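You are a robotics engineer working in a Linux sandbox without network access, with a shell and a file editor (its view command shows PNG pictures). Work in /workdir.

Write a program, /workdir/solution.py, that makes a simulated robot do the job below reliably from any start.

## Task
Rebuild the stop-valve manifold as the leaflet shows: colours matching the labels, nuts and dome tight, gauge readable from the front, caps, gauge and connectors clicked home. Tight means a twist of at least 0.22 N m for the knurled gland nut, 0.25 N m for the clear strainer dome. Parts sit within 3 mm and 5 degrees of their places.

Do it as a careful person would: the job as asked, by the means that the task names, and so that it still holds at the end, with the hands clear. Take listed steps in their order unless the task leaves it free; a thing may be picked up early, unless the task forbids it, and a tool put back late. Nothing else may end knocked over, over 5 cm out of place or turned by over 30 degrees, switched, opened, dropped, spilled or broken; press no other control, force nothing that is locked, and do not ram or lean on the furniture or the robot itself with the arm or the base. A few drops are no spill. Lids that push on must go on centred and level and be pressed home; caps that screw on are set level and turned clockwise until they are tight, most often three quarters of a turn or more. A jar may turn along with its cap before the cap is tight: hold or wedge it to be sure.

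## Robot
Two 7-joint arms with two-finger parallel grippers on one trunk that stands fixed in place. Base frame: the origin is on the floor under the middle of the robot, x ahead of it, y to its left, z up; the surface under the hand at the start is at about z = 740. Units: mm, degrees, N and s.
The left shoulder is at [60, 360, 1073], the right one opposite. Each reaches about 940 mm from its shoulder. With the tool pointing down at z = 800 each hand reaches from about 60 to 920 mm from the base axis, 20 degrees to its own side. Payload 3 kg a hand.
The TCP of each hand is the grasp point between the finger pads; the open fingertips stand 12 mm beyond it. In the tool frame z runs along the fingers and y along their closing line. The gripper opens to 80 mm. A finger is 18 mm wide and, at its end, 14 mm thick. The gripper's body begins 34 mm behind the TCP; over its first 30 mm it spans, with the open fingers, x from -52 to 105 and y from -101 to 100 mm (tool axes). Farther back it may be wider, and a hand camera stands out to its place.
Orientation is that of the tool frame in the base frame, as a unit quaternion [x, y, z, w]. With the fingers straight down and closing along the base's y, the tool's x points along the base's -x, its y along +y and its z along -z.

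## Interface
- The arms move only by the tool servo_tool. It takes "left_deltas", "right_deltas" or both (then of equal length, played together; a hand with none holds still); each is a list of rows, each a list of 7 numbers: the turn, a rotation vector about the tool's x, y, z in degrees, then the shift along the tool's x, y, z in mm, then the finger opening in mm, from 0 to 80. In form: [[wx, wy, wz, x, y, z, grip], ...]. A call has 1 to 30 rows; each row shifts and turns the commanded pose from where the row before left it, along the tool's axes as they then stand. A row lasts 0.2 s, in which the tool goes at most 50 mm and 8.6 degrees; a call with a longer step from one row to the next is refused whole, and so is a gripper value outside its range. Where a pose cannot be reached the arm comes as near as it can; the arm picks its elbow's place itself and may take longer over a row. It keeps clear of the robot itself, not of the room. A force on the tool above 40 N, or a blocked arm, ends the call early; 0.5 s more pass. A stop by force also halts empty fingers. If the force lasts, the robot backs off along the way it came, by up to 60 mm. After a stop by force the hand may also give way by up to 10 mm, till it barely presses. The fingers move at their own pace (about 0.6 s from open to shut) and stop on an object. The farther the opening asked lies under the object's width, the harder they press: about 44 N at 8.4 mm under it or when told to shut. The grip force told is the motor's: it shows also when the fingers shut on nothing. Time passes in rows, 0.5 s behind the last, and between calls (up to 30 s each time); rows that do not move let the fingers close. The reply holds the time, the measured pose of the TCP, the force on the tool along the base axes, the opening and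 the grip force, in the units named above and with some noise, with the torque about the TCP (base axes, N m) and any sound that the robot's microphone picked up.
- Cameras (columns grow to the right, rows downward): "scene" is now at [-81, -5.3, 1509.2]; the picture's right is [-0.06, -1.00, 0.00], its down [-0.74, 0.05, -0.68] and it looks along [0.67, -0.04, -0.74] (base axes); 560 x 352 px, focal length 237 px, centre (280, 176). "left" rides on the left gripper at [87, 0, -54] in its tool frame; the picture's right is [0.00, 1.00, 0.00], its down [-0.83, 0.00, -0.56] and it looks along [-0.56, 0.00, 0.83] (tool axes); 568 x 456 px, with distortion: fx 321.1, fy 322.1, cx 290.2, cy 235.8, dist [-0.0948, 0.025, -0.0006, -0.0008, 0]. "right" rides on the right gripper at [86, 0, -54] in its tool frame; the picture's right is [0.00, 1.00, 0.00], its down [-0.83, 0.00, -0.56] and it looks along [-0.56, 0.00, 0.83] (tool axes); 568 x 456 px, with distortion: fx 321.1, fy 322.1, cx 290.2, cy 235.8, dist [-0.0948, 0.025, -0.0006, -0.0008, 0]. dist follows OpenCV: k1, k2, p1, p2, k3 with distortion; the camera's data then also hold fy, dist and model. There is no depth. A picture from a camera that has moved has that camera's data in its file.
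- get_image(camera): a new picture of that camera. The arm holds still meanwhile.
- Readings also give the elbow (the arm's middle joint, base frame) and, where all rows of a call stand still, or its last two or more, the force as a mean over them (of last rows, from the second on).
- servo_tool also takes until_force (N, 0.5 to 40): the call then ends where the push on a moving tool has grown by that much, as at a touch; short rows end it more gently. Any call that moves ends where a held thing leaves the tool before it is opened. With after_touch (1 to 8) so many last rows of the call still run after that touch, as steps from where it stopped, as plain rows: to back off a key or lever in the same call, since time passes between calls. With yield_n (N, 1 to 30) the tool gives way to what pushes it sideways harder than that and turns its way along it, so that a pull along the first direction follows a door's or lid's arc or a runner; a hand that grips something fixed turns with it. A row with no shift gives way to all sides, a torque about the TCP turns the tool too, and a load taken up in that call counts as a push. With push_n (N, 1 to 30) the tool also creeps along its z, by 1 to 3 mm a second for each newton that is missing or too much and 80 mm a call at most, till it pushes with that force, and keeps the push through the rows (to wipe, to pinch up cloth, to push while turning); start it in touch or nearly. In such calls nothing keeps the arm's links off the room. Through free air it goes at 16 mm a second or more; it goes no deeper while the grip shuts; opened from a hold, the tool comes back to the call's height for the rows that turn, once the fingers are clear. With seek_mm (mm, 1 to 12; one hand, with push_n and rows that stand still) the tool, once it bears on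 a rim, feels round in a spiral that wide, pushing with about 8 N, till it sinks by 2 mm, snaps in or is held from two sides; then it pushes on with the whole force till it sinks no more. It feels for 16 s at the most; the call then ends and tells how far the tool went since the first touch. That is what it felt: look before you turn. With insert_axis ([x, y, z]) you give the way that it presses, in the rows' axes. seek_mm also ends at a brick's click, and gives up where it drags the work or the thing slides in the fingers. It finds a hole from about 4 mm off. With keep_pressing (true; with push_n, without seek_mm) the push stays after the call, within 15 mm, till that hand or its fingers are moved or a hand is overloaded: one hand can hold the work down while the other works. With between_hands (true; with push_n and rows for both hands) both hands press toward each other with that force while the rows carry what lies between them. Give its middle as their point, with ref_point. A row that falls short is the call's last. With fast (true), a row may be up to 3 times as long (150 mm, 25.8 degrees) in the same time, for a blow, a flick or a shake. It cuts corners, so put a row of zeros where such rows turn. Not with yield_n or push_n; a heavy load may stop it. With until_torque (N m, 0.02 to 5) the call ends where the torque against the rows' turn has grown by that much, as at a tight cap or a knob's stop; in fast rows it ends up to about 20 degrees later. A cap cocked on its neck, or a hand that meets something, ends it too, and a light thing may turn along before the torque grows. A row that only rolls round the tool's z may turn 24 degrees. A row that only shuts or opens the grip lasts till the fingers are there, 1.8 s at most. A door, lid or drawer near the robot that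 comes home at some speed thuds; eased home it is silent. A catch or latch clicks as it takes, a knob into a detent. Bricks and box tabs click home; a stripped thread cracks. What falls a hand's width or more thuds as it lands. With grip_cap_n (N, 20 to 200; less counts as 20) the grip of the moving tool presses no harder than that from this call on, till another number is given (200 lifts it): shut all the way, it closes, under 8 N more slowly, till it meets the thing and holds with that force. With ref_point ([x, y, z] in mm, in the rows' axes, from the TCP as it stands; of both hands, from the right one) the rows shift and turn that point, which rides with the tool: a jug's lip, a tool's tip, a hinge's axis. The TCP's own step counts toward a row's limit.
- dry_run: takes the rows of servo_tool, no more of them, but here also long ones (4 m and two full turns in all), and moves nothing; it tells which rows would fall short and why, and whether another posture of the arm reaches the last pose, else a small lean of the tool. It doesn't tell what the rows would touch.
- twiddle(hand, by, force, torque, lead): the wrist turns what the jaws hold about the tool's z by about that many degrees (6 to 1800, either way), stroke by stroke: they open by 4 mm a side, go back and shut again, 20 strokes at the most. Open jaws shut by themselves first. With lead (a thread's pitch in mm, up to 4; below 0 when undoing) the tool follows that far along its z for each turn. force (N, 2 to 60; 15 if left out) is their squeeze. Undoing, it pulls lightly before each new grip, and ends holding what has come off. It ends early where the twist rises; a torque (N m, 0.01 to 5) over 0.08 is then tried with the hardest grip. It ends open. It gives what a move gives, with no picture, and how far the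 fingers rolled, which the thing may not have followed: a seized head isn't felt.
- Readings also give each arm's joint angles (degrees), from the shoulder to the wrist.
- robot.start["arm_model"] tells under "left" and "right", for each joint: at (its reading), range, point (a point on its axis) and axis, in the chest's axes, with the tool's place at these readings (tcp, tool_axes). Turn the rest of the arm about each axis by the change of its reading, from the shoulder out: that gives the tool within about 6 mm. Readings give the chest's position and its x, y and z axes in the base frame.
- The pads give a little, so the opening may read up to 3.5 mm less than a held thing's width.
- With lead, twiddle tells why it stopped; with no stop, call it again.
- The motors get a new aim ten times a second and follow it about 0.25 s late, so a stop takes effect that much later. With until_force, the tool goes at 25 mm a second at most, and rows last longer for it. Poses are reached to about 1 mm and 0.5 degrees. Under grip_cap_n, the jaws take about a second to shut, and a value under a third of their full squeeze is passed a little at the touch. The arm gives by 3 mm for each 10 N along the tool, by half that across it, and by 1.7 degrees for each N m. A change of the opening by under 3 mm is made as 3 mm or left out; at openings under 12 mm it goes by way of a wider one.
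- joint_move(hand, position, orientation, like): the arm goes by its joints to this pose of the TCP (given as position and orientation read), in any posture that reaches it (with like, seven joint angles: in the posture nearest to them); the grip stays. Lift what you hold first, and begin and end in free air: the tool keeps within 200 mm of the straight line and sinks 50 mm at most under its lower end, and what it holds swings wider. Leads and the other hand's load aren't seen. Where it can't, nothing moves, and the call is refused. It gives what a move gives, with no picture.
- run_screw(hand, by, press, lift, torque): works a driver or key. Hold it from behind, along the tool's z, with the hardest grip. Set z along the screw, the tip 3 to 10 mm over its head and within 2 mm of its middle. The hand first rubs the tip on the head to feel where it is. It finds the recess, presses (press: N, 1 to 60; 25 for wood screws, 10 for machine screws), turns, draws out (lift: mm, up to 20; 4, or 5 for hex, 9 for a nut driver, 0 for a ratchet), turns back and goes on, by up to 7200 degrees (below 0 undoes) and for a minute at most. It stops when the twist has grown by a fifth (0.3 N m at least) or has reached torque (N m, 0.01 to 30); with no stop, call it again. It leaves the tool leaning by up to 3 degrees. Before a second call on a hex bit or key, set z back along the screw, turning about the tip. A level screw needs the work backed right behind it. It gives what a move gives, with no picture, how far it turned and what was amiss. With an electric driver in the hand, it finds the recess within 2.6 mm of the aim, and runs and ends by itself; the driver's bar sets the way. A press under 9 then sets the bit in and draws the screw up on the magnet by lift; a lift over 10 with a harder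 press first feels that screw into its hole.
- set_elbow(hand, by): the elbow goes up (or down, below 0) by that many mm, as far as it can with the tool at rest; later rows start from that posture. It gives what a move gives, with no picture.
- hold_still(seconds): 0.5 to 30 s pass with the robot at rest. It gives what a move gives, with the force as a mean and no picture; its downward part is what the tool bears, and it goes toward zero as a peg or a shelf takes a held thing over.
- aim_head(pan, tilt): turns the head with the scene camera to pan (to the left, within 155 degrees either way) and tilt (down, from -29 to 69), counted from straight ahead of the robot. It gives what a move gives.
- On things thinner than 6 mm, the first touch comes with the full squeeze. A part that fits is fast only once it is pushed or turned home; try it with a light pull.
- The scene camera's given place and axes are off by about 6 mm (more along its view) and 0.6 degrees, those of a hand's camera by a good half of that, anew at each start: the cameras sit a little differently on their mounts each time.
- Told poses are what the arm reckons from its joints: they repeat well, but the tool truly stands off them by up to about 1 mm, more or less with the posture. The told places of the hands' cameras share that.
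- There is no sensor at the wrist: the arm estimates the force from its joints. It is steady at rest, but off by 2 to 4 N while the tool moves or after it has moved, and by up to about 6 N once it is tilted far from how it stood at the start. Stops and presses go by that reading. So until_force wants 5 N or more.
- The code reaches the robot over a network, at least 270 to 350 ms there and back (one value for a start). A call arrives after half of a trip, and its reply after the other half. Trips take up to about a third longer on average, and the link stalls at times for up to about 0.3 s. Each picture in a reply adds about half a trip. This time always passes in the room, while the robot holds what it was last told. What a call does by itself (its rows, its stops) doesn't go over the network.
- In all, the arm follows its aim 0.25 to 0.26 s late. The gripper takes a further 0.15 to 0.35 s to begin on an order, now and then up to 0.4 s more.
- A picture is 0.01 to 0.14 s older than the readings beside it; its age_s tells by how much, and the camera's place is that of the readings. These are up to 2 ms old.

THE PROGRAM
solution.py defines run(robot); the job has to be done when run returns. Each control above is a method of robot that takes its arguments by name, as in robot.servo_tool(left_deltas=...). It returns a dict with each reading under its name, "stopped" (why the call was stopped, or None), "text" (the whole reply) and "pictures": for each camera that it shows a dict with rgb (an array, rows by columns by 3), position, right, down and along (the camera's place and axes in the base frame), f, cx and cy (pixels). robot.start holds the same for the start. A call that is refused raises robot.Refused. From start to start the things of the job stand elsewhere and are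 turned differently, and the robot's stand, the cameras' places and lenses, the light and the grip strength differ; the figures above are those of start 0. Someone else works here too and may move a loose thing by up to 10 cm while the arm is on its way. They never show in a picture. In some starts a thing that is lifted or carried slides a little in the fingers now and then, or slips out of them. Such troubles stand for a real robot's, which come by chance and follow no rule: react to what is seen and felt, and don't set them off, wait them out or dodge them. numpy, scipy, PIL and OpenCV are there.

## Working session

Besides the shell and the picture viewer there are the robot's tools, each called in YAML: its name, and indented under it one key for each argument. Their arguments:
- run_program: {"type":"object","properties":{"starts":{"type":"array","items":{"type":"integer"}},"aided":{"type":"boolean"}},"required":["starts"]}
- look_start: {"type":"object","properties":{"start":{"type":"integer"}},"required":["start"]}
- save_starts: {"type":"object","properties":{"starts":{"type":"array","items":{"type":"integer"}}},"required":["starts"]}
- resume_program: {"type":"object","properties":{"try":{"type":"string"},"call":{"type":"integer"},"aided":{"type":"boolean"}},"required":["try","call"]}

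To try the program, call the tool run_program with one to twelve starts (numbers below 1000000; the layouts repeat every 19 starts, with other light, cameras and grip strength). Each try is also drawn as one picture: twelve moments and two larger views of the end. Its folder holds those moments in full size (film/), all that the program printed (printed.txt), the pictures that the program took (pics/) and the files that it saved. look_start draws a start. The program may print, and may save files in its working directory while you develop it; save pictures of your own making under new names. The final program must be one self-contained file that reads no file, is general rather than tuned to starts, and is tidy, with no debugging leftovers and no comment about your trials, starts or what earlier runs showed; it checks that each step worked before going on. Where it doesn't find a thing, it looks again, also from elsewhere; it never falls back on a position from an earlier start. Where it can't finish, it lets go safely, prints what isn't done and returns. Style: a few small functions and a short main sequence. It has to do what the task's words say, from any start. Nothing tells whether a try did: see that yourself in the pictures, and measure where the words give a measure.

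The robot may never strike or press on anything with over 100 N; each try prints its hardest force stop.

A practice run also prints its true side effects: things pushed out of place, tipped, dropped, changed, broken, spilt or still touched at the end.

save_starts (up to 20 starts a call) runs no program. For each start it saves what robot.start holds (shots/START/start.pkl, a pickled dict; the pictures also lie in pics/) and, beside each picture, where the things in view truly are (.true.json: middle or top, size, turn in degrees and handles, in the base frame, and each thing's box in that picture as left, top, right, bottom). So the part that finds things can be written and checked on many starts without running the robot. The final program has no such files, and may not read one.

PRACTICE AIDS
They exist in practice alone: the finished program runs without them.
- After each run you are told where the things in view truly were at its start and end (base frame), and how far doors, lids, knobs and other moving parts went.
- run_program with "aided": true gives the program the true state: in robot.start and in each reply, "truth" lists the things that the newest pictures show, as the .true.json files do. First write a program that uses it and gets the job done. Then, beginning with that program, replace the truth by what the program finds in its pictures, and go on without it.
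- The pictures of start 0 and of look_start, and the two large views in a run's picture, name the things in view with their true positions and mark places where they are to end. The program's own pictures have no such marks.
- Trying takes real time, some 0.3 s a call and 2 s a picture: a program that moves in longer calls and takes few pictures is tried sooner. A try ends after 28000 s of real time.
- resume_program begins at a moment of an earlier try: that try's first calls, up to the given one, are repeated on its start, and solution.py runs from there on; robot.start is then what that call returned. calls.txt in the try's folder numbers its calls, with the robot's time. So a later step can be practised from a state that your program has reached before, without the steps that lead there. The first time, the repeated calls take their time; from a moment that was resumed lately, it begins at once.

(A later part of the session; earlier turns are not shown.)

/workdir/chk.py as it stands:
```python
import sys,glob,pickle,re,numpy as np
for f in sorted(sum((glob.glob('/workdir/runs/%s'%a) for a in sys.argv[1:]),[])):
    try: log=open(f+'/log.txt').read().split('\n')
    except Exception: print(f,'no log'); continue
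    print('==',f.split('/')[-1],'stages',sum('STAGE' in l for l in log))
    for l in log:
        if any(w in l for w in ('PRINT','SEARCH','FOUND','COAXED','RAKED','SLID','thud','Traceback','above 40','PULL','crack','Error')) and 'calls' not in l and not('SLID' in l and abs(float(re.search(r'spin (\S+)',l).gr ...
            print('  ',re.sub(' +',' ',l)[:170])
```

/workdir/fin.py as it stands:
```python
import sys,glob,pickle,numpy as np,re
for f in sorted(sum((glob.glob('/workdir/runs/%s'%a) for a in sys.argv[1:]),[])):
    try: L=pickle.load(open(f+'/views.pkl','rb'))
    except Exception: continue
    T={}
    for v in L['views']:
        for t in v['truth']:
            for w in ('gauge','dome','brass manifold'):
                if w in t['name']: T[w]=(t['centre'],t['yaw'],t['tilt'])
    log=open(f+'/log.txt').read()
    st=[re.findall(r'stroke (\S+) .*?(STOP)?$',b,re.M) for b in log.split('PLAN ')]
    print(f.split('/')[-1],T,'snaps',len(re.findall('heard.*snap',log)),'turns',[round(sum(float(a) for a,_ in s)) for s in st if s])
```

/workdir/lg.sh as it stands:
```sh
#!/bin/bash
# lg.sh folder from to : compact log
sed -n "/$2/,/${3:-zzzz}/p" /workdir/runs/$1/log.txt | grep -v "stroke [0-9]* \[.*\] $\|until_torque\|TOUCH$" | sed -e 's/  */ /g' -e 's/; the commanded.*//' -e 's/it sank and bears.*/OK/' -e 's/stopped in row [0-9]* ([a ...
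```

run_program:
  starts: [309,310,311,312,313,314]
  aided: false

```text
start 309: the program ran to its end; ended at 1318 s after 623 calls; force stops 0; side effects: none; picture: runs/075_start309/film.png
truly, at the start (base frame, mm): red valve cartridge middle [717.0, -358.0, 767.0], turned 178.0 degrees; black handwheel middle [415.0, -230.0, 746.0], turned -88.0 degrees; blue valve cartridge middle [752.0, 195.0, 767.0], turned -8.0 degrees; black handwheel middle [647.0, -288.0, 746.0], turned -9.0 degrees; green valve cartridge middle [474.0, 9.0, 767.0], turned 71.0 degrees; black handwheel middle [486.0, -219.0, 746.0], turned -164.0 degrees; orange sealing ring middle [755.0, -274.0, 744.0], turned 89.0 degrees; gauze strainer middle [473.0, 73.0, 768.0], turned -53.0 degrees; knurled gland nut middle [535.0, 186.0, 747.0], turned -99.0 degrees; red index cap middle [494.0, -64.0, 747.0], turned -76.0 degrees; white hose connector middle [731.0, -25.0, 771.0], turned -90.0 degrees; knurled gland nut middle [603.0, 170.0, 747.0], turned -87.0 degrees; blue index cap middle [504.0, -126.0, 747.0], turned 179.0 degrees; white hose connector middle [732.0, -75.0, 771.0], turned -90.0 degrees; knurled gland nut middle [667.0, 173.0, 747.0], turned -88.0 degrees; green index cap middle [522.0, 5.0, 747.0], turned -86.0 degrees
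truly, at the end (base frame, mm): black handwheel middle [650.0, -62.0, 826.0], turned -90.0 degrees; blue valve cartridge middle [650.0, -127.0, 813.0], turned 23.0 degrees; black handwheel middle [650.0, -194.0, 826.0], turned 0.0 degrees; black handwheel middle [650.0, -127.0, 826.0], turned -179.0 degrees; orange sealing ring middle [651.0, 69.0, 790.0], turned -165.0 degrees; gauze strainer middle [650.0, 69.0, 814.0], turned -70.0 degrees; knurled gland nut middle [650.0, -127.0, 803.0], turned -145.0 degrees; red index cap middle [650.0, -61.0, 839.0], turned -59.0 degrees; white hose connector middle [592.0, -61.0, 789.0], turned 121.0 degrees; knurled gland nut middle [650.0, -61.0, 803.0], turned -106.0 degrees; blue index cap middle [650.0, -127.0, 839.0], turned 150.0 degrees; white hose connector middle [592.0, -127.0, 789.0], turned 91.0 degrees; knurled gland nut middle [650.0, -193.0, 803.0], turned -54.0 degrees; green index cap middle [650.0, -193.0, 839.0], turned 5.0 degrees; white hose connector middle [592.0, -193.0, 789.0], turned 150.0 degrees; clear strainer dome middle [650.0, 69.0, 821.0], turned 162.0 degrees
gland nut: it is not where it was seen
gland nut: it slipped out of the fingers
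calls 623 clock 1317.6 real 858

start 310: the program ran to its end; ended at 1212 s after 609 calls; force stops 0; side effects: none; picture: runs/075_start310/film.png
truly, at the start (base frame, mm): red valve cartridge middle [919.0, 285.0, 767.0], turned -143.0 degrees; black handwheel middle [658.0, -227.0, 746.0], turned 101.0 degrees; blue valve cartridge middle [444.0, 112.0, 767.0], turned -140.0 degrees; black handwheel middle [524.0, -239.0, 746.0], turned 126.0 degrees; green valve cartridge middle [848.0, -116.0, 767.0], turned 105.0 degrees; black handwheel middle [498.0, -33.0, 746.0], turned -93.0 degrees; orange sealing ring middle [795.0, -220.0, 744.0], turned -177.0 degrees; gauze strainer middle [852.0, 213.0, 768.0], turned 141.0 degrees; knurled gland nut middle [510.0, 257.0, 747.0], turned -107.0 degrees; red index cap middle [571.0, 139.0, 747.0], turned -107.0 degrees; white hose connector middle [789.0, 71.0, 771.0], turned -90.0 degrees; knurled gland nut middle [604.0, 279.0, 747.0], turned -69.0 degrees; blue index cap middle [561.0, -44.0, 747.0], turned -97.0 degrees; white hose connector middle [789.0, 21.0, 771.0], turned -90.0 degrees; knurled gland nut middle [717.0, 293.0, 747.0], turned -113.0 degrees; green index cap middle [513.0, 110.0, 747.0], turned -76.0 degrees
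truly, at the end (base frame, mm): black handwheel middle [699.0, -94.0, 826.0], turned 136.0 degrees; black handwheel middle [699.0, -28.0, 826.0], turned 135.0 degrees; green valve cartridge middle [699.0, -94.0, 813.0], turned 150.0 degrees; black handwheel middle [700.0, 39.0, 826.0], turned -91.0 degrees; gauze strainer middle [701.0, 168.0, 814.0], turned 141.0 degrees; knurled gland nut middle [700.0, 38.0, 803.0], turned -159.0 degrees; red index cap middle [700.0, 39.0, 839.0], turned -138.0 degrees; white hose connector middle [642.0, 39.0, 789.0], turned -120.0 degrees; knurled gland nut middle [699.0, -28.0, 803.0], turned -111.0 degrees; blue index cap middle [699.0, -28.0, 839.0], turned -82.0 degrees; white hose connector middle [641.0, -27.0, 789.0], turned -105.0 degrees; knurled gland nut middle [699.0, -94.0, 803.0], turned -45.0 degrees; green index cap middle [699.0, -94.0, 839.0], turned -89.0 degrees; white hose connector middle [641.0, -93.0, 789.0], turned -75.0 degrees; clear strainer dome middle [701.0, 168.0, 821.0], turned -137.0 degrees; pressure gauge middle [700.0, 101.0, 793.0], turned -91.0 degrees
gauge: it sits askew in the fingers
calls 609 clock 1212.2 real 835

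start 311: the program ran to its end; ended at 1423 s after 738 calls; force stops 0; side effects: none; picture: runs/075_start311/film.png
truly, at the start (base frame, mm): red valve cartridge middle [802.0, 32.0, 767.0], turned -143.0 degrees; black handwheel middle [583.0, -192.0, 746.0], turned 0.0 degrees; blue valve cartridge middle [425.0, 294.0, 767.0], turned -147.0 degrees; black handwheel middle [454.0, 79.0, 746.0], turned 97.0 degrees; green valve cartridge middle [359.0, 155.0, 767.0], turned 46.0 degrees; black handwheel middle [674.0, -230.0, 746.0], turned -82.0 degrees; orange sealing ring middle [799.0, -190.0, 744.0], turned 1.0 degrees; gauze strainer middle [397.0, 211.0, 768.0], turned -140.0 degrees; knurled gland nut middle [483.0, 171.0, 747.0], turned -99.0 degrees; red index cap middle [507.0, 11.0, 747.0], turned -69.0 degrees; white hose connector middle [737.0, 54.0, 771.0], turned -88.0 degrees; knurled gland nut middle [549.0, 300.0, 747.0], turned 18.0 degrees; blue index cap middle [522.0, -75.0, 747.0], turned 54.0 degrees; white hose connector middle [739.0, 4.0, 771.0], turned -88.0 degrees; knurled gland nut middle [729.0, 272.0, 747.0], turned -86.0 degrees; green index cap middle [522.0, 52.0, 747.0], turned -105.0 degrees
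truly, at the end (base frame, mm): red valve cartridge middle [650.0, 38.0, 813.0], turned -157.0 degrees; black handwheel middle [649.0, -28.0, 826.0], turned 44.0 degrees; blue valve cartridge middle [649.0, -27.0, 813.0], turned -149.0 degrees; black handwheel middle [649.0, 38.0, 826.0], turned 88.0 degrees; black handwheel middle [648.0, -94.0, 826.0], turned -90.0 degrees; orange sealing ring middle [651.0, 168.0, 790.0], turned 15.0 degrees; gauze strainer middle [651.0, 167.0, 814.0], turned -120.0 degrees; knurled gland nut middle [648.0, -94.0, 803.0], turned -100.0 degrees; red index cap middle [650.0, 38.0, 839.0], turned -41.0 degrees; white hose connector middle [592.0, 39.0, 789.0], turned -118.0 degrees; knurled gland nut middle [649.0, -28.0, 803.0], turned -74.0 degrees; blue index cap middle [649.0, -27.0, 839.0], turned 24.0 degrees; white hose connector middle [590.0, -93.0, 789.0], turned -43.0 degrees; knurled gland nut middle [649.0, 38.0, 803.0], turned -92.0 degrees; white hose connector middle [591.0, -27.0, 789.0], turned -72.0 degrees; clear strainer dome middle [1008.0, 346.0, 765.0], turned 10.0 degrees
gland nut: it slipped out of the fingers
dome: it slipped out of the fingers
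dome: none is seen where a hand can take it
dome: none is seen where a hand can take it
dome: none is seen where a hand can take it
Not done: dome
calls 738 clock 1422.5 real 1041

start 312: the program ran to its end; ended at 1238 s after 607 calls; force stops 0; side effects: none; picture: runs/075_start312/film.png
truly, at the start (base frame, mm): red valve cartridge middle [745.0, 156.0, 767.0], turned 175.0 degrees; black handwheel middle [521.0, -256.0, 746.0], turned 15.0 degrees; blue valve cartridge middle [940.0, 176.0, 767.0], turned -68.0 degrees; black handwheel middle [561.0, -343.0, 746.0], turned -35.0 degrees; green valve cartridge middle [848.0, 1.0, 767.0], turned 9.0 degrees; black handwheel middle [639.0, -375.0, 746.0], turned -105.0 degrees; orange sealing ring middle [789.0, -365.0, 744.0], turned -69.0 degrees; gauze strainer middle [806.0, 129.0, 768.0], turned -81.0 degrees; knurled gland nut middle [552.0, 92.0, 747.0], turned -118.0 degrees; red index cap middle [541.0, -5.0, 747.0], turned -9.0 degrees; white hose connector middle [793.0, -93.0, 771.0], turned -92.0 degrees; knurled gland nut middle [652.0, 144.0, 747.0], turned -80.0 degrees; blue index cap middle [511.0, -55.0, 747.0], turned -78.0 degrees; white hose connector middle [791.0, -143.0, 771.0], turned -92.0 degrees; knurled gland nut middle [712.0, 109.0, 747.0], turned -97.0 degrees; green index cap middle [521.0, -105.0, 747.0], turned -17.0 degrees
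truly, at the end (base frame, mm): red valve cartridge middle [699.0, -112.0, 813.0], turned 131.0 degrees; black handwheel middle [700.0, -243.0, 826.0], turned 45.0 degrees; blue valve cartridge middle [700.0, -177.0, 813.0], turned 142.0 degrees; black handwheel middle [700.0, -178.0, 826.0], turned 0.0 degrees; green valve cartridge middle [700.0, -244.0, 813.0], turned -167.0 degrees; black handwheel middle [699.0, -112.0, 826.0], turned -89.0 degrees; orange sealing ring middle [698.0, 18.0, 790.0], turned -93.0 degrees; gauze strainer middle [699.0, 18.0, 814.0], turned -96.0 degrees; knurled gland nut middle [699.0, -112.0, 803.0], turned -171.0 degrees; red index cap middle [699.0, -112.0, 839.0], turned -20.0 degrees; white hose connector middle [641.0, -112.0, 789.0], turned -122.0 degrees; knurled gland nut middle [699.0, -178.0, 803.0], turned -165.0 degrees; blue index cap middle [700.0, -177.0, 839.0], turned -135.0 degrees; white hose connector middle [642.0, -179.0, 789.0], turned -77.0 degrees; knurled gland nut middle [700.0, -244.0, 803.0], turned -59.0 degrees; green index cap middle [700.0, -244.0, 839.0], turned -31.0 degrees
calls 607 clock 1237.8 real 846

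start 313: the program ran to its end; ended at 1185 s after 577 calls; force stops 0; side effects: none; picture: runs/075_start313/film.png
truly, at the start (base frame, mm): red valve cartridge middle [412.0, 50.0, 767.0], turned -151.0 degrees; black handwheel middle [395.0, -254.0, 746.0], turned 142.0 degrees; blue valve cartridge middle [803.0, -162.0, 767.0], turned -177.0 degrees; black handwheel middle [622.0, -336.0, 746.0], turned 91.0 degrees; green valve cartridge middle [472.0, 102.0, 767.0], turned -99.0 degrees; black handwheel middle [704.0, -297.0, 746.0], turned -25.0 degrees; orange sealing ring middle [792.0, -352.0, 744.0], turned -99.0 degrees; gauze strainer middle [880.0, 209.0, 768.0], turned 114.0 degrees; knurled gland nut middle [475.0, 177.0, 747.0], turned -44.0 degrees; red index cap middle [473.0, -54.0, 747.0], turned -111.0 degrees; white hose connector middle [748.0, -52.0, 771.0], turned -90.0 degrees; knurled gland nut middle [574.0, 171.0, 747.0], turned -97.0 degrees; blue index cap middle [511.0, -170.0, 747.0], turned -79.0 degrees; white hose connector middle [748.0, -102.0, 771.0], turned -90.0 degrees; knurled gland nut middle [652.0, 165.0, 747.0], turned -107.0 degrees; green index cap middle [475.0, -124.0, 747.0], turned -101.0 degrees
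truly, at the end (base frame, mm): black handwheel middle [650.0, -63.0, 826.0], turned 180.0 degrees; blue valve cartridge middle [651.0, -128.0, 813.0], turned -162.0 degrees; black handwheel middle [650.0, -128.0, 826.0], turned 90.0 degrees; green valve cartridge middle [650.0, -194.0, 813.0], turned -129.0 degrees; black handwheel middle [650.0, -194.0, 826.0], turned -46.0 degrees; orange sealing ring middle [650.0, 68.0, 790.0], turned -68.0 degrees; gauze strainer middle [650.0, 68.0, 814.0], turned 149.0 degrees; knurled gland nut middle [650.0, -62.0, 803.0], turned -62.0 degrees; red index cap middle [650.0, -62.0, 839.0], turned -96.0 degrees; white hose connector middle [592.0, -128.0, 789.0], turned 15.0 degrees; knurled gland nut middle [650.0, -128.0, 803.0], turned 176.0 degrees; blue index cap middle [650.0, -128.0, 839.0], turned -105.0 degrees; white hose connector middle [592.0, -194.0, 789.0], turned -1.0 degrees; knurled gland nut middle [650.0, -194.0, 803.0], turned -142.0 degrees; green index cap middle [650.0, -194.0, 839.0], turned -115.0 degrees; white hose connector middle [592.0, -62.0, 789.0], turned -180.0 degrees
calls 577 clock 1184.5 real 773

start 314: the program ran to its end; ended at 1215 s after 591 calls; force stops 0; side effects: none; picture: runs/075_start314/film.png
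truly, at the start (base frame, mm): red valve cartridge middle [844.0, -141.0, 767.0], turned 1.0 degrees; black handwheel middle [541.0, -421.0, 746.0], turned -76.0 degrees; blue valve cartridge middle [849.0, 3.0, 767.0], turned -37.0 degrees; black handwheel middle [508.0, -326.0, 746.0], turned -75.0 degrees; green valve cartridge middle [844.0, -48.0, 767.0], turned 51.0 degrees; black handwheel middle [468.0, -173.0, 746.0], turned 73.0 degrees; orange sealing ring middle [638.0, -352.0, 744.0], turned -99.0 degrees; gauze strainer middle [586.0, 132.0, 768.0], turned 110.0 degrees; knurled gland nut middle [480.0, 31.0, 747.0], turned 17.0 degrees; red index cap middle [557.0, -115.0, 747.0], turned 86.0 degrees; white hose connector middle [788.0, -103.0, 771.0], turned -90.0 degrees; knurled gland nut middle [651.0, 116.0, 747.0], turned -70.0 degrees; blue index cap middle [567.0, -203.0, 747.0], turned -66.0 degrees; white hose connector middle [788.0, -153.0, 771.0], turned -90.0 degrees; knurled gland nut middle [737.0, 126.0, 747.0], turned -64.0 degrees; green index cap middle [553.0, 2.0, 747.0], turned -74.0 degrees
truly, at the end (base frame, mm): red valve cartridge middle [700.0, -112.0, 813.0], turned 1.0 degrees; black handwheel middle [700.0, -244.0, 826.0], turned -45.0 degrees; blue valve cartridge middle [700.0, -178.0, 813.0], turned 127.0 degrees; black handwheel middle [701.0, -112.0, 826.0], turned -46.0 degrees; green valve cartridge middle [700.0, -244.0, 813.0], turned 47.0 degrees; black handwheel middle [701.0, -178.0, 826.0], turned 89.0 degrees; orange sealing ring middle [700.0, 18.0, 790.0], turned -96.0 degrees; gauze strainer middle [701.0, 18.0, 814.0], turned 95.0 degrees; knurled gland nut middle [700.0, -112.0, 803.0], turned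 -21.0 degrees; red index cap middle [700.0, -112.0, 839.0], turned 86.0 degrees; white hose connector middle [642.0, -178.0, 789.0], turned -90.0 degrees; knurled gland nut middle [700.0, -178.0, 803.0], turned -37.0 degrees; blue index cap middle [700.0, -178.0, 839.0], turned -66.0 degrees; white hose connector middle [642.0, -244.0, 789.0], turned 121.0 degrees; knurled gland nut middle [700.0, -244.0, 803.0], turned 175.0 degrees; green index cap middle [700.0, -244.0, 839.0], turned -88.0 degrees
calls 591 clock 1215.1 real 823
```

```bash
cd /workdir; python3 chk.py '075_*'; python3 fin.py '075_*'
```

```text
== 075_start309 stages 1
   [170] PRINT gland nut: it is not where it was seen
   [170] SEARCH gland nut [534.7 186.1 746.4]
   [183] FOUND [445. 195.6 746.8] lean 0 #53
   [260] PRINT gland nut: it slipped out of the fingers
   [260] SEARCH gland nut [ 391.5 -110.1 834.8]
   [271] FOUND [ 391.6 -108.7 747. ] lean 0 #69
   [550] inhand #130 r 0.28 SLID [ 0.7 -0. -1. ] [-0.4 0. ] spin 1 r 0.35
   [614] inhand #145 r 0.07 SLID [ 2. -0. 5.4] [0.1 0. ] spin 0 r 0.37
== 075_start310 stages 1
   [507] inhand #114 r 0.28 SLID [-0.6 0. -0.2] [-1.5 0. ] spin 1 r 0.41
   [513] PRINT gauge: it sits askew in the fingers
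   [557] inhand #126 r 0.22 SLID [ 0.9 0. -2.6] [1.3 0. ] spin 0 r 0.48
== 075_start311 stages 1
   [123] servo_tool {} [596.3 81.2 906.8] F [-0.3 -0.2 1.2] gap 0.0 heard: thud | stopped in row 7 (right hand): the held thing left the tool; the commanded pose is now the 
   [123] PRINT gland nut: it slipped out of the fingers
   [123] SEARCH gland nut [596.1 81.1 899. ]
   [135] FOUND [587.7 94.7 755.6] lean 0 #49
   [474] PRINT dome: it slipped out of the fingers
   [475] SEARCH dome [796.7 290.6 874.1]
   [542] FOUND [1008.2 345.8 765.8] lean 94 #144
   [542] PRINT dome: none is seen where a hand can take it
   [542] SEARCH dome [1008.2 345.8 765.8]
   [596] FOUND [1007.4 346.4 766.2] lean 90 #168
   [596] PRINT dome: none is seen where a hand can take it
   [596] SEARCH dome [1007.4 346.4 766.2]
   [650] FOUND [1007.4 346.3 765.9] lean 93 #192
   [650] PRINT dome: none is seen where a hand can take it
   [650] PRINT Not done: dome
== 075_start312 stages 3
   [123] inhand #43 r 0.31 SLID [ 0.1 -0. 1.6] [-0.6 0. ] spin -0 r 0.38
   [326] inhand #73 r 0.02 SLID [0. 0. 5.4] [ 0.8 -0. ] spin 2 r 0.53
== 075_start313 stages 1
   [270] inhand #61 r 0.41 SLID [-0. 0. 0.] [-0.1 0. ] spin -12 r 0.59
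   [523] servo_tool {} [592. -61.8 903.7] F [1.7 0.6 0.3] gap 10.0 heard: thud
   [527] inhand #120 r 0.10 SLID [0.5 0. 5.8] [2.1 0. ] spin -0 r 0.39
== 075_start314 stages 2
   [86] inhand #34 r 0.32 SLID [-1.9 -0. 3. ] [-2.7 0. ] spin -0 r 0.41
   [105] inhand #40 r 0.39 SLID [-1.2 -0. -0.2] [ 0.9 -0. ] spin -0 r 0.53
075_start309 {} snaps 7 turns [1122, 1123, 1105, 1105]
075_start310 {} snaps 7 turns [1110, 1111, 1118, 1098]
075_start311 {} snaps 7 turns [1118, 1112, 1113]
075_start312 {} snaps 7 turns [1137, 1115, 1106, 1100]
075_start313 {} snaps 7 turns [1123, 1116, 1126, 1100]
075_start314 {} snaps 7 turns [1117, 1116, 1105, 1098]
```

```bash
cd /workdir; ./lg.sh 075_start311 "PLAN dome" "FOUND" | cut -c1-220 | head -30; echo; grep -n -B14 -A16 thud runs/075_start313/log.txt | cut -c1-200; echo; grep -B10 -A28 askew runs/075_start310/log.txt | cut -c1-200
```

```text
[465] PLAN dome (0, 130) [796.5 290.6 740. ] lean 0 left yaw -0 tilt 0 h 40 c1 t=926 cpu 0s J3 [4, -24]
[468] seen #113 [797.3 290.6 740. ] lean 0 spin 0 rate 0.53 last 0.53 
[470] seen #114 [796.9 290.9 740. ] lean 0 spin 0 rate 0.53 last 0.53 
[472] seen #115 [796.8 290.8 740. ] lean 0 spin 0 rate 0.53 last 0.52 
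[473] held [ 0.3 0. 42.5] [-0. 0.] gap 45.9 J [6, 56, -1, 75, 2, 49, 4]
[474] {} [796.9 290.6 890.1] F [ 1.3 -0.7 -2.1] gap 34.7 : the held thing left the tool
[474] PRINT dome: it slipped out of the fingers
[475] SEARCH dome [796.7 290.6 874.1]
[486] cands 0.15 [896. 446. 813.] L81; 0.12 [616. 469. 787.] L4; 0.12 [974. 261. 812.] L88; 0.11 [724. 469. 775.] L81; 0.10 [878. 431. 787.] L94;
[542] cands 0.29 [1008. 346. 766.] L94; 0.25 [503. -85. 768.] L71; 0.22 [1006. 345. 767.] L84; 0.22 [1006. 345. 767.] L84; 0.21 [1007. 345. 766.] L88;
[542] FOUND [1008.2 345.8 765.8] lean 94 #144

201-[495]   seen #112 [ 747.3 -215.2  746.7] lean 0 spin 0 rate 0.59 last 0.47 
202-[496]   held [-0.4  0.  38.4] [0.1 0. ] gap 38.8 J [-135, -60, 138, 85, 47, 53, -132]
203-[502]   inhand #114 r 0.41 
204-[502]   port [649.8   1.6 741.1] moved [-0.5  1.   0.3] yaw -0.13 rate 0.37
205-[505]     servo_tool {'until_force': 6} [649.7   2.4 823. ] F [ 0.7  0.9 -0.9] gap 38.8 stopped in row 8 (right hand): TOUCH
206-[505]   sink 6 short 11.5 side [-0.3  1. ] yaw 120 tilt -0.4
207-[507]   inhand #115 r 0.26 
208-[509]     servo_tool {'until_force': 28} [649.2   2.7 809.5] F [-4.4  0.7  1.5] gap 38.8 heard: snap | stopped in row 13 (right hand): TOUCH
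209-[509]   sink 28 short -2.0 side [-0.4  0.2] yaw 120 tilt -0.3
210-[511] PLAN connector (-58, 0) [ 747.7 -152.3  746.6] lean 0 right yaw 45 tilt 0 h 41 c3  t=1039 cpu 1s J3 [-32, 133]
211-[516]   seen #116 [ 748.3 -150.5  746.6] lean 0 spin 0 rate 0.54 last 0.54 
212-[518]   seen #117 [ 748.3 -150.6  746.7] lean 0 spin 0 rate 0.57 last 0.52 
213-[520]   seen #118 [ 748.1 -150.7  747. ] lean 0 spin 0 rate 0.52 last 0.36 
214-[521]   held [ 0.3  0.  43.6] [0.1 0. ] gap 10.6 J [-128, -65, 132, 80, 52, 58, -52]
215:[523]     servo_tool {} [592.  -61.8 903.7] F [1.7 0.6 0.3] gap 10.0 heard: thud
216-[527]   inhand #120 r 0.10 SLID [0.5 0.  5.8] [2.1 0. ] spin -0 r 0.39
217-[527]   port [591.6 -61.2 740.3] moved [-0.1  0.1 -0.8] yaw -0.03 rate 0.53
218-[530]     servo_tool {'until_force': 6} [592.8 -62.2 824.5] F [-1.2  0.2  1.8] gap 10.0 stopped in row 9 (right hand): TOUCH
219-[530]   sink 6 short 10.8 side [-0.   0.3] yaw -45 tilt -2.1
220-[531]     servo_tool {'until_force': 28} [592.6 -61.8 814.2] F [-0.9  0.4  2.7] gap 10.0 heard: snap | stopped in row 18 (right hand): TOUCH
221-[531]   sink 28 short 0.5 side [-0.2  0.4] yaw -45 tilt -1.8
222-[533] PLAN connector (-58, -66) [747.6 -52.3 746.7] lean 0 right yaw 60 tilt 0 h 41 c3  t=1086 cpu 1s J3 [-32, 113]
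223-[537]   seen #121 [748.  -50.6 746.7] lean 0 spin 0 rate 0.66 last 0.66 
224-[539]   seen #122 [747.9 -50.7 746.5] lean 0 spin 0 rate 0.69 last 0.62 
225-[541]   seen #123 [747.6 -51.1 747.3] lean 0 spin 0 rate 0.64 last 0.43 
226-[542]   held [ 1.  0. 43.] [-0.  0.] gap 10.8 J [-130, -68, 139, 67, 44, 60, -54]
227-[548]   inhand #125 r 0.33 
228-[548]   port [ 592.  -127.4  739.9] moved [ 0.4 -0.2 -0.4] yaw 0.07 rate 0.53
229-[551]     servo_tool {'until_force': 6} [ 590.8 -127.2  817.5] F [-0.1  0.6  1.2] gap 10.8 stopped in row 9 (right hand): TOUCH
230-[551]   sink 6 short 10.6 side [-0.2 -0.1] yaw 165 tilt -0.2
231-[552]     servo_tool {'until_force': 28} [ 590.9 -127.1  806.9] F [-0.3 -0.3  1.6] gap 10.8 heard: snap | stopped in row 18 (right hand): TOUCH

[492] PLAN gauge (0, 63) [788.6 -94.  747.5] lean 0 right yaw 105 tilt 15 h 36 c10  t=969 cpu 2s J3 [-8, 29]
[497]   seen #110 [789.6 -94.7 747.5] lean 0 spin 0 rate 0.42 last 0.42 
[499]   seen #111 [789.4 -94.3 747.1] lean 0 spin 0 rate 0.51 last 0.50 
[501]   seen #112 [789.3 -94.3 747.3] lean 0 spin 0 rate 0.51 last 0.39 
[502]   held [12.1  0.  48.6] [-15.1   0. ] gap 38.5 J [-5, 71, 39, 59, -25, 59, -81]
[507]   inhand #114 r 0.28 SLID [-0.6  0.  -0.2] [-1.5  0. ] spin 1 r 0.41
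[507]   port [699.9 102.1 740.2] moved [-0.2  1.1 -0.6] yaw -0.26 rate 0.33
[510]     servo_tool {'until_force': 6} [700.7  99.9 835.5] F [-1.  -2.3  0.4] gap 38.5 stopped in row 5 (right hand): TOUCH
[510]   sink 6 short 13.6 side [0.2 0.1] yaw 104 tilt 16.5
[512]     servo_tool {'push_n': 10, 'seek_mm': 4} [699.4  99.2 823.7] F [-1.4 -2.3  1.7] gap 38.5 the right tool went since the first touch: [-1.2, -0.3, -11.8] | stopped in row 8 (right hand): it san
[513] PRINT gauge: it sits askew in the fingers
[517]     servo_tool {'until_force': 6} [488.9 108.4 790.3] F [-0.7 -1.7  1. ] gap 38.5 stopped in row 17 (right hand): TOUCH
[519]   SET DOWN [490.4 110.6 761.2] lean 0 lost False [489.4 108.2 844.8  59.6  17.    0.2]
[519] PLAN gauge (0, 63) [490.4 110.6 740. ] lean 0 left yaw -105 tilt 0 h 36 c2  t=1026 cpu 1s J3 [-28, 26]
[524]   seen #116 [490.  110.4 740. ] lean 0 spin -45 rate 0.46 last 0.46 
[526]   seen #117 [490.2 110.7 740.6] lean 0 spin -45 rate 0.47 last 0.42 
[528]   seen #118 [490.3 110.  740. ] lean 0 spin -45 rate 0.42 last 0.38 
[529]   held [-0.3  0.  39.7] [ 0.2 -0. ] gap 38.9 J [42, 26, -10, 136, 12, 19, -83]
[534]   inhand #120 r 0.39 
[534]   port [700.2 101.5 739.6] moved [ 0.3 -0.6 -0.6] yaw -0.46 rate 0.38
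[537]     servo_tool {'until_force': 6} [700.5 101.6 813. ] F [-0.7  0.9  0. ] gap 38.9 stopped in row 16 (left hand): TOUCH
[537]   sink 6 short 1.6 side [ 0.4 -0.1] yaw -60 tilt -0.4
[538]   inhand #121 r 0.31 
[540]     servo_tool {'until_force': 28} [700.1 101.4 811.2] F [ 0.2  0.3 -2.2] gap 38.9 heard: snap | stopped in row 14 (left hand): TOUCH
[540]   sink 28 short -0.2 side [-0.2 -0.7] yaw -61 tilt 0.1
[542] PLAN connector (-58, 0) [787.8  70.5 748.7] lean 0 left yaw -15 tilt 0 h 41 c2  t=1072 cpu 1s J3 [-19, 4]
[546]   seen #122 [787.5  71.1 748.7] lean 0 spin 0 rate 0.59 last 0.59 
[548]   seen #123 [788.9  70.9 745.3] lean 0 spin 0 rate 0.57 last 0.46 
[550]   seen #124 [788.5  71.1 746. ] lean 0 spin 0 rate 0.45 last 0.18 
[551]   held [ 1.   0.  44.3] [-0.1  0. ] gap 10.7 J [34, 70, -24, 52, 25, 62, -2]
[557]   inhand #126 r 0.22 SLID [ 0.9  0.  -2.6] [1.3 0. ] spin 0 r 0.48
[557]   port [641.5  39.2 740.2] moved [-0.2  0.2  0.6] yaw -0.16 rate 0.54
[560]     servo_tool {'until_force': 6} [643.1  37.8 816.7] F [-2.2  1.5  4.1] gap 10.7 stopped in row 10 (left hand): TOUCH
[560]   sink 6 short 10.9 side [0.1 0.2] yaw -45 tilt -1.3
[561]     servo_tool {'until_force': 28} [642.8  38.4 805.3] F [-1.4  1.3 -0.7] gap 10.7 heard: snap | stopped in row 20 (left hand): TOUCH
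[561]   sink 28 short -0.5 side [-0.3  0.6] yaw -45 tilt -0.8
[563] PLAN connector (-58, -66) [787.8  20.5 749. ] lean 0 left yaw -165 tilt -5 h 41 c5  t=1112 cpu 1s J3 [-21, 4]
[567]   seen #127 [789.8  21.2 749. ] lean 0 spin 0 rate 0.60 last 0.60 
[569]   seen #128 [789.2  21.1 746.9] lean 0 spin 0 rate 0.63 last 0.54 
```

```bash
cd /workdir; for d in runs/0{27,28,29}_* runs/03* runs/04* runs/05* runs/061* runs/068* runs/075*; do [ -f $d/printed.txt ] || continue; if ! grep -q "drops\|_DROP\|_drop" $d/solution.py 2>/dev/null; then n=$(wc -l < $d/calls.txt); [ $n -gt 450 ] && echo "$(basename $d) $n $(grep -h 'slipped' $d/printed.txt | cut -d: -f1 | tr '\n' ',') | $(grep -h 'left the tool' $d/log.txt 2>/dev/null | sed -E 's/ +/ /g; s/servo_tool \{[^}]*\}//; s/F \[[^]]*\]//; s/: the held.*//' | tr '\n' ';' | cut -c1-220)"; fi; done | grep -v "  | $" ; head -30 drops.py
```

```text
027_start0 664 strainer, | [448]  [475.4 126.6 856.6]  gap 0.0 stopped in row 22 (left hand);
027_start11 764 dome, | [481]  [656.7 17.6 961.7]  gap 0.0 stopped in row 3 (left hand);
032_start17 860 blue cartridge, | [82]  [812.8 186.9 858.8]  gap 21.8 stopped in row 5 (left hand);
032_start18 636 gland nut, | [245]  [713.1 126.7 822.3]  gap 27.1 stopped in row 4 (left hand);
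056_start9 830 red cartridge,gland nut,dome, | [65]  [533.5 -5.9 883.4]  gap 0.0 stopped in row 6 (right hand);[266]  [652.4 163.5 865.9]  gap 0.0 stopped in row 6 (right hand);[536]  [736.1 180.2 876.2]  gap 2.2 stopped in row 5 (left hand);
058_start18 628 gland nut, | [236]  [490.5 110.4 835.4]  gap 0.0 stopped in row 4 (right hand);
068_start304 631 gland nut, | [222]  [644.7 72.8 899.1]  gap 0.0 heard: thud | stopped in row 10 (left hand);
068_start306 606 gland nut, | [220]  [659.3 155.3 868.4]  gap 14.6 heard: thud | stopped in row 6 (right hand);
075_start309 623 gland nut, | [260]  [ 392. -109.8 842.7]  gap 0.0 stopped in row 4 (right hand);
075_start311 738 gland nut,dome, | [123]  [596.3 81.2 906.8]  gap 0.0 heard: thud | stopped in row 7 (right hand);[474]  [796.9 290.6 890.1]  gap 34.7 stopped in row 5 (left hand);

# ---- practice only: let go of some parts on the way, to exercise the recovery
import os as _os
_RNG = np.random.default_rng(int.from_bytes(_os.urandom(4), 'little')); _DROP = dict(left=None, seen=set())
_P = dict(cartridge=.3, nut=.2, handwheel=.2, cap=.3, ring=.4, strainer=.6, dome=.6, gauge=.6, connector=.35)
_travel0, _servo0 = Arm.travel, Arm.servo
def _travel(arm, goal, space):
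    _DROP['left'] = None
    if arm.load and id(arm.load) not in _DROP['seen']:
        _DROP['seen'].add(id(arm.load))
        if _RNG.random() < _P[arm.load.kind.name.split()[-1]]:
            _DROP['left'] = 2 + int(_RNG.random() * (4 + 0.8 * norm((goal - arm.station)[:2]) / 25))
    try: return _travel0(arm, goal, space)
    finally: _DROP['left'] = None
def _servo(arm, rows, **options):
    k = _DROP['left']
    if k is None or not arm.load or k >= len(rows):
        if k is not None: _DROP['left'] -= len(rows)
        return _servo0(arm, rows, **options)
    _DROP['left'] = None; wide = min(80, arm.gap + 8)
    arm.call('servo_tool', **{arm.hand + '_deltas': [[*map(float, r), wide if i >= k - 2 else 0] for i, r in enumerate(rows[:k + 2])] + [[0] * 6 + [wide]] * 2})
    _log('PRINT LET GO', arm.load.kind.name)
    return _servo0(arm, [arm.STILL])
Arm.travel, Arm.servo = _travel, _servobash: runs/049_start10/calls.txt: No such file or directory
bash: [: -gt: unary operator expected
bash: runs/049_start9/calls.txt: No such file or directory
bash: [: -gt: unary operator expected
```

run_program:
  starts: [315,316,317,318,319,320]
  aided: false

```text
start 315: the program ran to its end; ended at 1164 s after 559 calls; force stops 0; side effects: none; picture: runs/076_start315/film.png
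truly, at the start (base frame, mm): red valve cartridge middle [804.0, 58.0, 767.0], turned 80.0 degrees; black handwheel middle [448.0, -165.0, 746.0], turned -49.0 degrees; blue valve cartridge middle [443.0, 121.0, 767.0], turned 128.0 degrees; black handwheel middle [446.0, -235.0, 746.0], turned 1.0 degrees; green valve cartridge middle [715.0, 155.0, 767.0], turned -37.0 degrees; black handwheel middle [607.0, -377.0, 746.0], turned -95.0 degrees; orange sealing ring middle [686.0, -348.0, 744.0], turned -83.0 degrees; gauze strainer middle [440.0, 47.0, 768.0], turned 21.0 degrees; knurled gland nut middle [543.0, 142.0, 747.0], turned -17.0 degrees; red index cap middle [513.0, -122.0, 747.0], turned -96.0 degrees; white hose connector middle [736.0, -93.0, 771.0], turned -90.0 degrees; knurled gland nut middle [602.0, 125.0, 747.0], turned -90.0 degrees; blue index cap middle [505.0, -199.0, 747.0], turned -83.0 degrees; white hose connector middle [735.0, -143.0, 771.0], turned -90.0 degrees; knurled gland nut middle [664.0, 131.0, 747.0], turned -88.0 degrees; green index cap middle [470.0, -54.0, 747.0], turned -90.0 degrees
truly, at the end (base frame, mm): red valve cartridge middle [650.0, -110.0, 813.0], turned 52.0 degrees; black handwheel middle [650.0, -242.0, 826.0], turned 0.0 degrees; blue valve cartridge middle [650.0, -176.0, 813.0], turned 102.0 degrees; black handwheel middle [650.0, -110.0, 826.0], turned 45.0 degrees; green valve cartridge middle [651.0, -242.0, 813.0], turned -53.0 degrees; black handwheel middle [650.0, -176.0, 826.0], turned -44.0 degrees; orange sealing ring middle [650.0, 20.0, 790.0], turned -113.0 degrees; gauze strainer middle [650.0, 20.0, 814.0], turned 6.0 degrees; knurled gland nut middle [650.0, -176.0, 803.0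], turned -146.0 degrees; red index cap middle [650.0, -110.0, 839.0], turned -81.0 degrees; white hose connector middle [592.0, -110.0, 789.0], turned -121.0 degrees; knurled gland nut middle [650.0, -242.0, 803.0], turned -169.0 degrees; blue index cap middle [650.0, -176.0, 839.0], turned -86.0 degrees; white hose connector middle [593.0, -176.0, 789.0], turned 74.0 degrees; knurled gland nut middle [650.0, -110.0, 803.0], turned 173.0 degrees; green index cap middle [651.0, -242.0, 839.0], turned -120.0 degrees
calls 559 clock 1164.3 real 813

start 316: the program ran to its end; ended at 1272 s after 595 calls; force stops 0; side effects: none; picture: runs/076_start316/film.png
truly, at the start (base frame, mm): red valve cartridge middle [466.0, -100.0, 767.0], turned -101.0 degrees; black handwheel middle [480.0, -262.0, 746.0], turned -168.0 degrees; blue valve cartridge middle [789.0, 77.0, 767.0], turned 24.0 degrees; black handwheel middle [428.0, -22.0, 746.0], turned 63.0 degrees; green valve cartridge middle [676.0, -283.0, 767.0], turned 8.0 degrees; black handwheel middle [564.0, -283.0, 746.0], turned 117.0 degrees; orange sealing ring middle [734.0, -279.0, 744.0], turned -79.0 degrees; gauze strainer middle [859.0, 257.0, 768.0], turned -104.0 degrees; knurled gland nut middle [404.0, 124.0, 747.0], turned -51.0 degrees; red index cap middle [505.0, -26.0, 747.0], turned -68.0 degrees; white hose connector middle [748.0, -2.0, 771.0], turned -90.0 degrees; knurled gland nut middle [509.0, 190.0, 747.0], turned -105.0 degrees; blue index cap middle [483.0, 21.0, 747.0], turned 168.0 degrees; white hose connector middle [748.0, -52.0, 771.0], turned -90.0 degrees; knurled gland nut middle [597.0, 247.0, 747.0], turned -104.0 degrees; green index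 cap middle [517.0, 69.0, 747.0], turned 118.0 degrees
truly, at the end (base frame, mm): black handwheel middle [650.0, -78.0, 826.0], turned -136.0 degrees; black handwheel middle [650.0, -13.0, 826.0], turned 44.0 degrees; green valve cartridge middle [650.0, -144.0, 813.0], turned 68.0 degrees; black handwheel middle [650.0, -145.0, 826.0], turned 135.0 degrees; orange sealing ring middle [651.0, 118.0, 790.0], turned -94.0 degrees; gauze strainer middle [652.0, 117.0, 814.0], turned -44.0 degrees; knurled gland nut middle [650.0, -12.0, 803.0], turned -88.0 degrees; red index cap middle [650.0, -12.0, 839.0], turned -53.0 degrees; white hose connector middle [593.0, -12.0, 789.0], turned -105.0 degrees; knurled gland nut middle [650.0, -78.0, 803.0], turned -126.0 degrees; blue index cap middle [650.0, -79.0, 839.0], turned 152.0 degrees; white hose connector middle [592.0, -77.0, 789.0], turned -99.0 degrees; knurled gland nut middle [650.0, -144.0, 803.0], turned 147.0 degrees; green index cap middle [650.0, -144.0, 839.0], turned 119.0 degrees; white hose connector middle [592.0, -144.0, 789.0], turned -90.0 degrees; clear strainer dome middle [776.0, 291.0, 771.0], turned -43.0 degrees
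dome: it slipped out of the fingers
dome: it slipped out of the fingers
dome: it is not where it was seen
dome: the left arm stopped: stopped in row 11 (left hand): the force on the tool changed by as much as was asked; the commanded pose now lies on the row's line, as far along as the tool got
dome: it is not where it was seen
dome: none is seen where a hand can take it
Not done: dome
calls 595 clock 1271.5 real 860

start 317: the program ran to its end; ended at 1216 s after 593 calls; force stops 0; side effects: none; picture: runs/076_start317/film.png
truly, at the start (base frame, mm): red valve cartridge middle [463.0, 113.0, 767.0], turned -179.0 degrees; black handwheel middle [515.0, -305.0, 746.0], turned -134.0 degrees; blue valve cartridge middle [628.0, 165.0, 767.0], turned 2.0 degrees; black handwheel middle [431.0, -72.0, 746.0], turned -86.0 degrees; green valve cartridge middle [799.0, -79.0, 767.0], turned -166.0 degrees; black handwheel middle [406.0, -149.0, 746.0], turned -29.0 degrees; orange sealing ring middle [721.0, -336.0, 744.0], turned 43.0 degrees; gauze strainer middle [642.0, 223.0, 768.0], turned 172.0 degrees; knurled gland nut middle [471.0, 162.0, 747.0], turned -96.0 degrees; red index cap middle [528.0, -182.0, 747.0], turned -91.0 degrees; white hose connector middle [748.0, -52.0, 771.0], turned -90.0 degrees; knurled gland nut middle [581.0, 167.0, 747.0], turned -95.0 degrees; blue index cap middle [493.0, -69.0, 747.0], turned -83.0 degrees; white hose connector middle [748.0, -102.0, 771.0], turned -90.0 degrees; knurled gland nut middle [681.0, 165.0, 747.0], turned -118.0 degrees; green index cap middle [484.0, -127.0, 747.0], turned -83.0 degrees
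truly, at the end (base frame, mm): black handwheel middle [650.0, -194.0, 826.0], turned -88.0 degrees; blue valve cartridge middle [650.0, -128.0, 813.0], turned -28.0 degrees; black handwheel middle [650.0, -61.0, 826.0], turned -90.0 degrees; green valve cartridge middle [649.0, -194.0, 813.0], turned -166.0 degrees; black handwheel middle [649.0, -128.0, 826.0], turned 0.0 degrees; orange sealing ring middle [650.0, 68.0, 790.0], turned 29.0 degrees; gauze strainer middle [650.0, 68.0, 814.0], turned 157.0 degrees; knurled gland nut middle [650.0, -62.0, 803.0], turned -137.0 degrees; red index cap middle [650.0, -62.0, 839.0], turned -121.0 degrees; white hose connector middle [592.0, -62.0, 789.0], turned 140.0 degrees; knurled gland nut middle [650.0, -128.0, 803.0], turned -79.0 degrees; blue index cap middle [650.0, -128.0, 839.0], turned -82.0 degrees; white hose connector middle [592.0, -128.0, 789.0], turned -75.0 degrees; knurled gland nut middle [650.0, -194.0, 803.0], turned -91.0 degrees; green index cap middle [649.0, -194.0, 839.0], turned -53.0 degrees; white hose connector middle [592.0, -194.0, 789.0], turned -27.0 degrees
gland nut: it slipped out of the fingers
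calls 593 clock 1216.3 real 827

start 318: the program ran to its end; ended at 1149 s after 578 calls; force stops 0; side effects: none; picture: runs/076_start318/film.png
truly, at the start (base frame, mm): red valve cartridge middle [489.0, 91.0, 767.0], turned -162.0 degrees; black handwheel middle [456.0, -165.0, 746.0], turned 20.0 degrees; blue valve cartridge middle [741.0, 79.0, 772.0], turned -90.0 degrees; black handwheel middle [498.0, -262.0, 746.0], turned -153.0 degrees; green valve cartridge middle [803.0, -8.0, 767.0], turned 91.0 degrees; black handwheel middle [634.0, -289.0, 746.0], turned 116.0 degrees; orange sealing ring middle [786.0, -332.0, 744.0], turned -34.0 degrees; gauze strainer middle [804.0, 118.0, 768.0], turned -111.0 degrees; knurled gland nut middle [511.0, 151.0, 747.0], turned 141.0 degrees; red index cap middle [521.0, 36.0, 747.0], turned -86.0 degrees; white hose connector middle [740.0, -71.0, 771.0], turned -90.0 degrees; knurled gland nut middle [608.0, 184.0, 747.0], turned -102.0 degrees; blue index cap middle [454.0, -84.0, 747.0], turned -76.0 degrees; white hose connector middle [740.0, -121.0, 771.0], turned -90.0 degrees; knurled gland nut middle [675.0, 188.0, 747.0], turned -82.0 degrees; green index cap middle [495.0, -30.0, 747.0], turned -107.0 degrees
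truly, at the end (base frame, mm): black handwheel middle [650.0, -62.0, 826.0], turned 46.0 degrees; blue valve cartridge middle [650.0, -127.0, 813.0], turned -105.0 degrees; black handwheel middle [650.0, -127.0, 826.0], turned -134.0 degrees; green valve cartridge middle [650.0, -194.0, 813.0], turned 91.0 degrees; black handwheel middle [649.0, -194.0, 826.0], turned 134.0 degrees; orange sealing ring middle [650.0, 68.0, 790.0], turned -4.0 degrees; gauze strainer middle [650.0, 68.0, 814.0], turned -126.0 degrees; knurled gland nut middle [650.0, -61.0, 803.0], turned 107.0 degrees; red index cap middle [650.0, -62.0, 839.0], turned -100.0 degrees; white hose connector middle [592.0, -62.0, 789.0], turned 60.0 degrees; knurled gland nut middle [650.0, -127.0, 803.0], turned -158.0 degrees; blue index cap middle [650.0, -127.0, 839.0], turned -76.0 degrees; white hose connector middle [592.0, -194.0, 789.0], turned 135.0 degrees; knurled gland nut middle [650.0, -193.0, 803.0], turned -73.0 degrees; green index cap middle [650.0, -194.0, 839.0], turned -122.0 degrees; white hose connector middle [592.0, -128.0, 789.0], turned -30.0 degrees
calls 578 clock 1148.8 real 779

start 319: the program ran to its end; ended at 1259 s after 597 calls; force stops 0; side effects: none; picture: runs/076_start319/film.png
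truly, at the start (base frame, mm): red valve cartridge middle [503.0, -97.0, 767.0], turned 144.0 degrees; black handwheel middle [420.0, -161.0, 746.0], turned -40.0 degrees; blue valve cartridge middle [857.0, 61.0, 767.0], turned 157.0 degrees; black handwheel middle [462.0, -313.0, 746.0], turned 12.0 degrees; green valve cartridge middle [557.0, 42.0, 767.0], turned 104.0 degrees; black handwheel middle [598.0, -279.0, 746.0], turned 83.0 degrees; orange sealing ring middle [769.0, -334.0, 744.0], turned -89.0 degrees; gauze strainer middle [424.0, 38.0, 768.0], turned -133.0 degrees; knurled gland nut middle [592.0, 190.0, 747.0], turned -90.0 degrees; red index cap middle [545.0, -42.0, 747.0], turned -93.0 degrees; white hose connector middle [798.0, -52.0, 771.0], turned -90.0 degrees; knurled gland nut middle [553.0, 119.0, 747.0], turned -68.0 degrees; blue index cap middle [567.0, -188.0, 747.0], turned -87.0 degrees; white hose connector middle [798.0, -102.0, 771.0], turned -90.0 degrees; knurled gland nut middle [702.0, 189.0, 747.0], turned 63.0 degrees; green index cap middle [499.0, -53.0, 747.0], turned -103.0 degrees
truly, at the end (base frame, mm): red valve cartridge middle [699.0, -63.0, 813.0], turned 160.0 degrees; black handwheel middle [699.0, -195.0, 826.0], turned 0.0 degrees; blue valve cartridge middle [699.0, -129.0, 813.0], turned 142.0 degrees; black handwheel middle [699.0, -128.0, 826.0], turned 90.0 degrees; green valve cartridge middle [698.0, -195.0, 813.0], turned 104.0 degrees; black handwheel middle [699.0, -63.0, 826.0], turned 90.0 degrees; orange sealing ring middle [700.0, 68.0, 790.0], turned -90.0 degrees; gauze strainer middle [700.0, 67.0, 814.0], turned -117.0 degrees; knurled gland nut middle [699.0, -129.0, 803.0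], turned -144.0 degrees; red index cap middle [699.0, -63.0, 839.0], turned -92.0 degrees; white hose connector middle [641.0, -63.0, 789.0], turned -120.0 degrees; knurled gland nut middle [699.0, -63.0, 803.0], turned -104.0 degrees; blue index cap middle [699.0, -129.0, 839.0], turned -88.0 degrees; white hose connector middle [641.0, -128.0, 789.0], turned 106.0 degrees; knurled gland nut middle [698.0, -195.0, 803.0], turned 22.0 degrees; green index cap middle [698.0, -195.0, 839.0], turned -102.0 degrees
calls 597 clock 1258.7 real 884

start 320: the program ran to its end; ended at 1137 s after 551 calls; force stops 0; side effects: none; picture: runs/076_start320/film.png
truly, at the start (base frame, mm): red valve cartridge middle [573.0, -109.0, 767.0], turned 95.0 degrees; black handwheel middle [484.0, -103.0, 746.0], turned 156.0 degrees; blue valve cartridge middle [549.0, 344.0, 767.0], turned -104.0 degrees; black handwheel middle [709.0, -96.0, 746.0], turned -159.0 degrees; green valve cartridge middle [802.0, 6.0, 767.0], turned -175.0 degrees; black handwheel middle [460.0, 107.0, 746.0], turned 102.0 degrees; orange sealing ring middle [424.0, 26.0, 744.0], turned -5.0 degrees; gauze strainer middle [422.0, 322.0, 768.0], turned 115.0 degrees; knurled gland nut middle [486.0, 315.0, 747.0], turned -86.0 degrees; red index cap middle [489.0, 160.0, 747.0], turned -96.0 degrees; white hose connector middle [748.0, 148.0, 771.0], turned -90.0 degrees; knurled gland nut middle [578.0, 401.0, 747.0], turned -92.0 degrees; blue index cap middle [522.0, 23.0, 747.0], turned -87.0 degrees; white hose connector middle [748.0, 98.0, 771.0], turned -90.0 degrees; knurled gland nut middle [677.0, 352.0, 747.0], turned -98.0 degrees; green index cap middle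 [520.0, 111.0, 747.0], turned 82.0 degrees
truly, at the end (base frame, mm): black handwheel middle [649.0, 139.0, 826.0], turned -180.0 degrees; black handwheel middle [648.0, 7.0, 826.0], turned 134.0 degrees; green valve cartridge middle [649.0, 7.0, 813.0], turned 169.0 degrees; black handwheel middle [649.0, 73.0, 826.0], turned 136.0 degrees; orange sealing ring middle [649.0, 268.0, 790.0], turned 25.0 degrees; gauze strainer middle [650.0, 268.0, 814.0], turned 101.0 degrees; knurled gland nut middle [649.0, 7.0, 803.0], turned -160.0 degrees; red index cap middle [649.0, 139.0, 839.0], turned -80.0 degrees; white hose connector middle [591.0, 139.0, 789.0], turned -120.0 degrees; knurled gland nut middle [649.0, 139.0, 803.0], turned -172.0 degrees; blue index cap middle [649.0, 73.0, 839.0], turned -56.0 degrees; white hose connector middle [591.0, 73.0, 789.0], turned 150.0 degrees; knurled gland nut middle [649.0, 73.0, 803.0], turned -9.0 degrees; green index cap middle [649.0, 7.0, 839.0], turned 68.0 degrees; white hose connector middle [591.0, 7.0, 789.0], turned -90.0 degrees; clear strainer dome middle [649.0, 269.0, 821.0], turned -178.0 degrees
calls 551 clock 1137.0 real 802
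```

```bash
cd /workdir; python3 chk.py '076_*' | grep -v SLID; python3 fin.py '076_*'
```

```text
== 076_start315 stages 0
== 076_start316 stages 3
   [430] PRINT dome: it slipped out of the fingers
   [431] SEARCH dome [742.4 232.7 882.5]
   [442] FOUND [750.7 244.2 766.2] lean 4 #109
   [451] PRINT dome: it slipped out of the fingers
   [451] SEARCH dome [752.5 244.9 866.4]
   [462] FOUND [775.2 291.5 765.9] lean 93 #117
   [465] PRINT dome: it is not where it was seen
   [465] SEARCH dome [775.2 291.5 765.9]
   [478] FOUND [774.6 289.9 767.2] lean 80 #123
   [484] PRINT dome: the left arm stopped: stopped in row 11 (left hand): the force on the tool changed by as much as was asked; the commanded pose now lies on the row's lin
   [484] SEARCH dome [773. 288.7 767.2]
   [498] FOUND [774.2 289.7 767.1] lean 81 #130
   [503] PRINT dome: it is not where it was seen
   [503] PRINT dome: none is seen where a hand can take it
   [503] PRINT Not done: dome
== 076_start317 stages 1
   [170] PRINT gland nut: it slipped out of the fingers
   [170] SEARCH gland nut [582. 166.3 860.3]
   [181] FOUND [538.9 175.1 746.6] lean 0 #54
== 076_start318 stages 1
== 076_start319 stages 2
   [427] COAXED (array([701.6, 67.3, 799.9]), 14) [701.8 66.2 787. ] lean 0 False
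== 076_start320 stages 0
076_start315 {} snaps 7 turns [1108, 1125, 1117, 1098]
076_start316 {} snaps 7 turns [1114, 1119, 1183]
076_start317 {} snaps 7 turns [1116, 1103, 1120, 1098]
076_start318 {} snaps 7 turns [1109, 1133, 1119, 1099]
076_start319 {} snaps 7 turns [1115, 1149, 1122, 1098]
076_start320 {} snaps 7 turns [1117, 1103, 1111, 1107]
```

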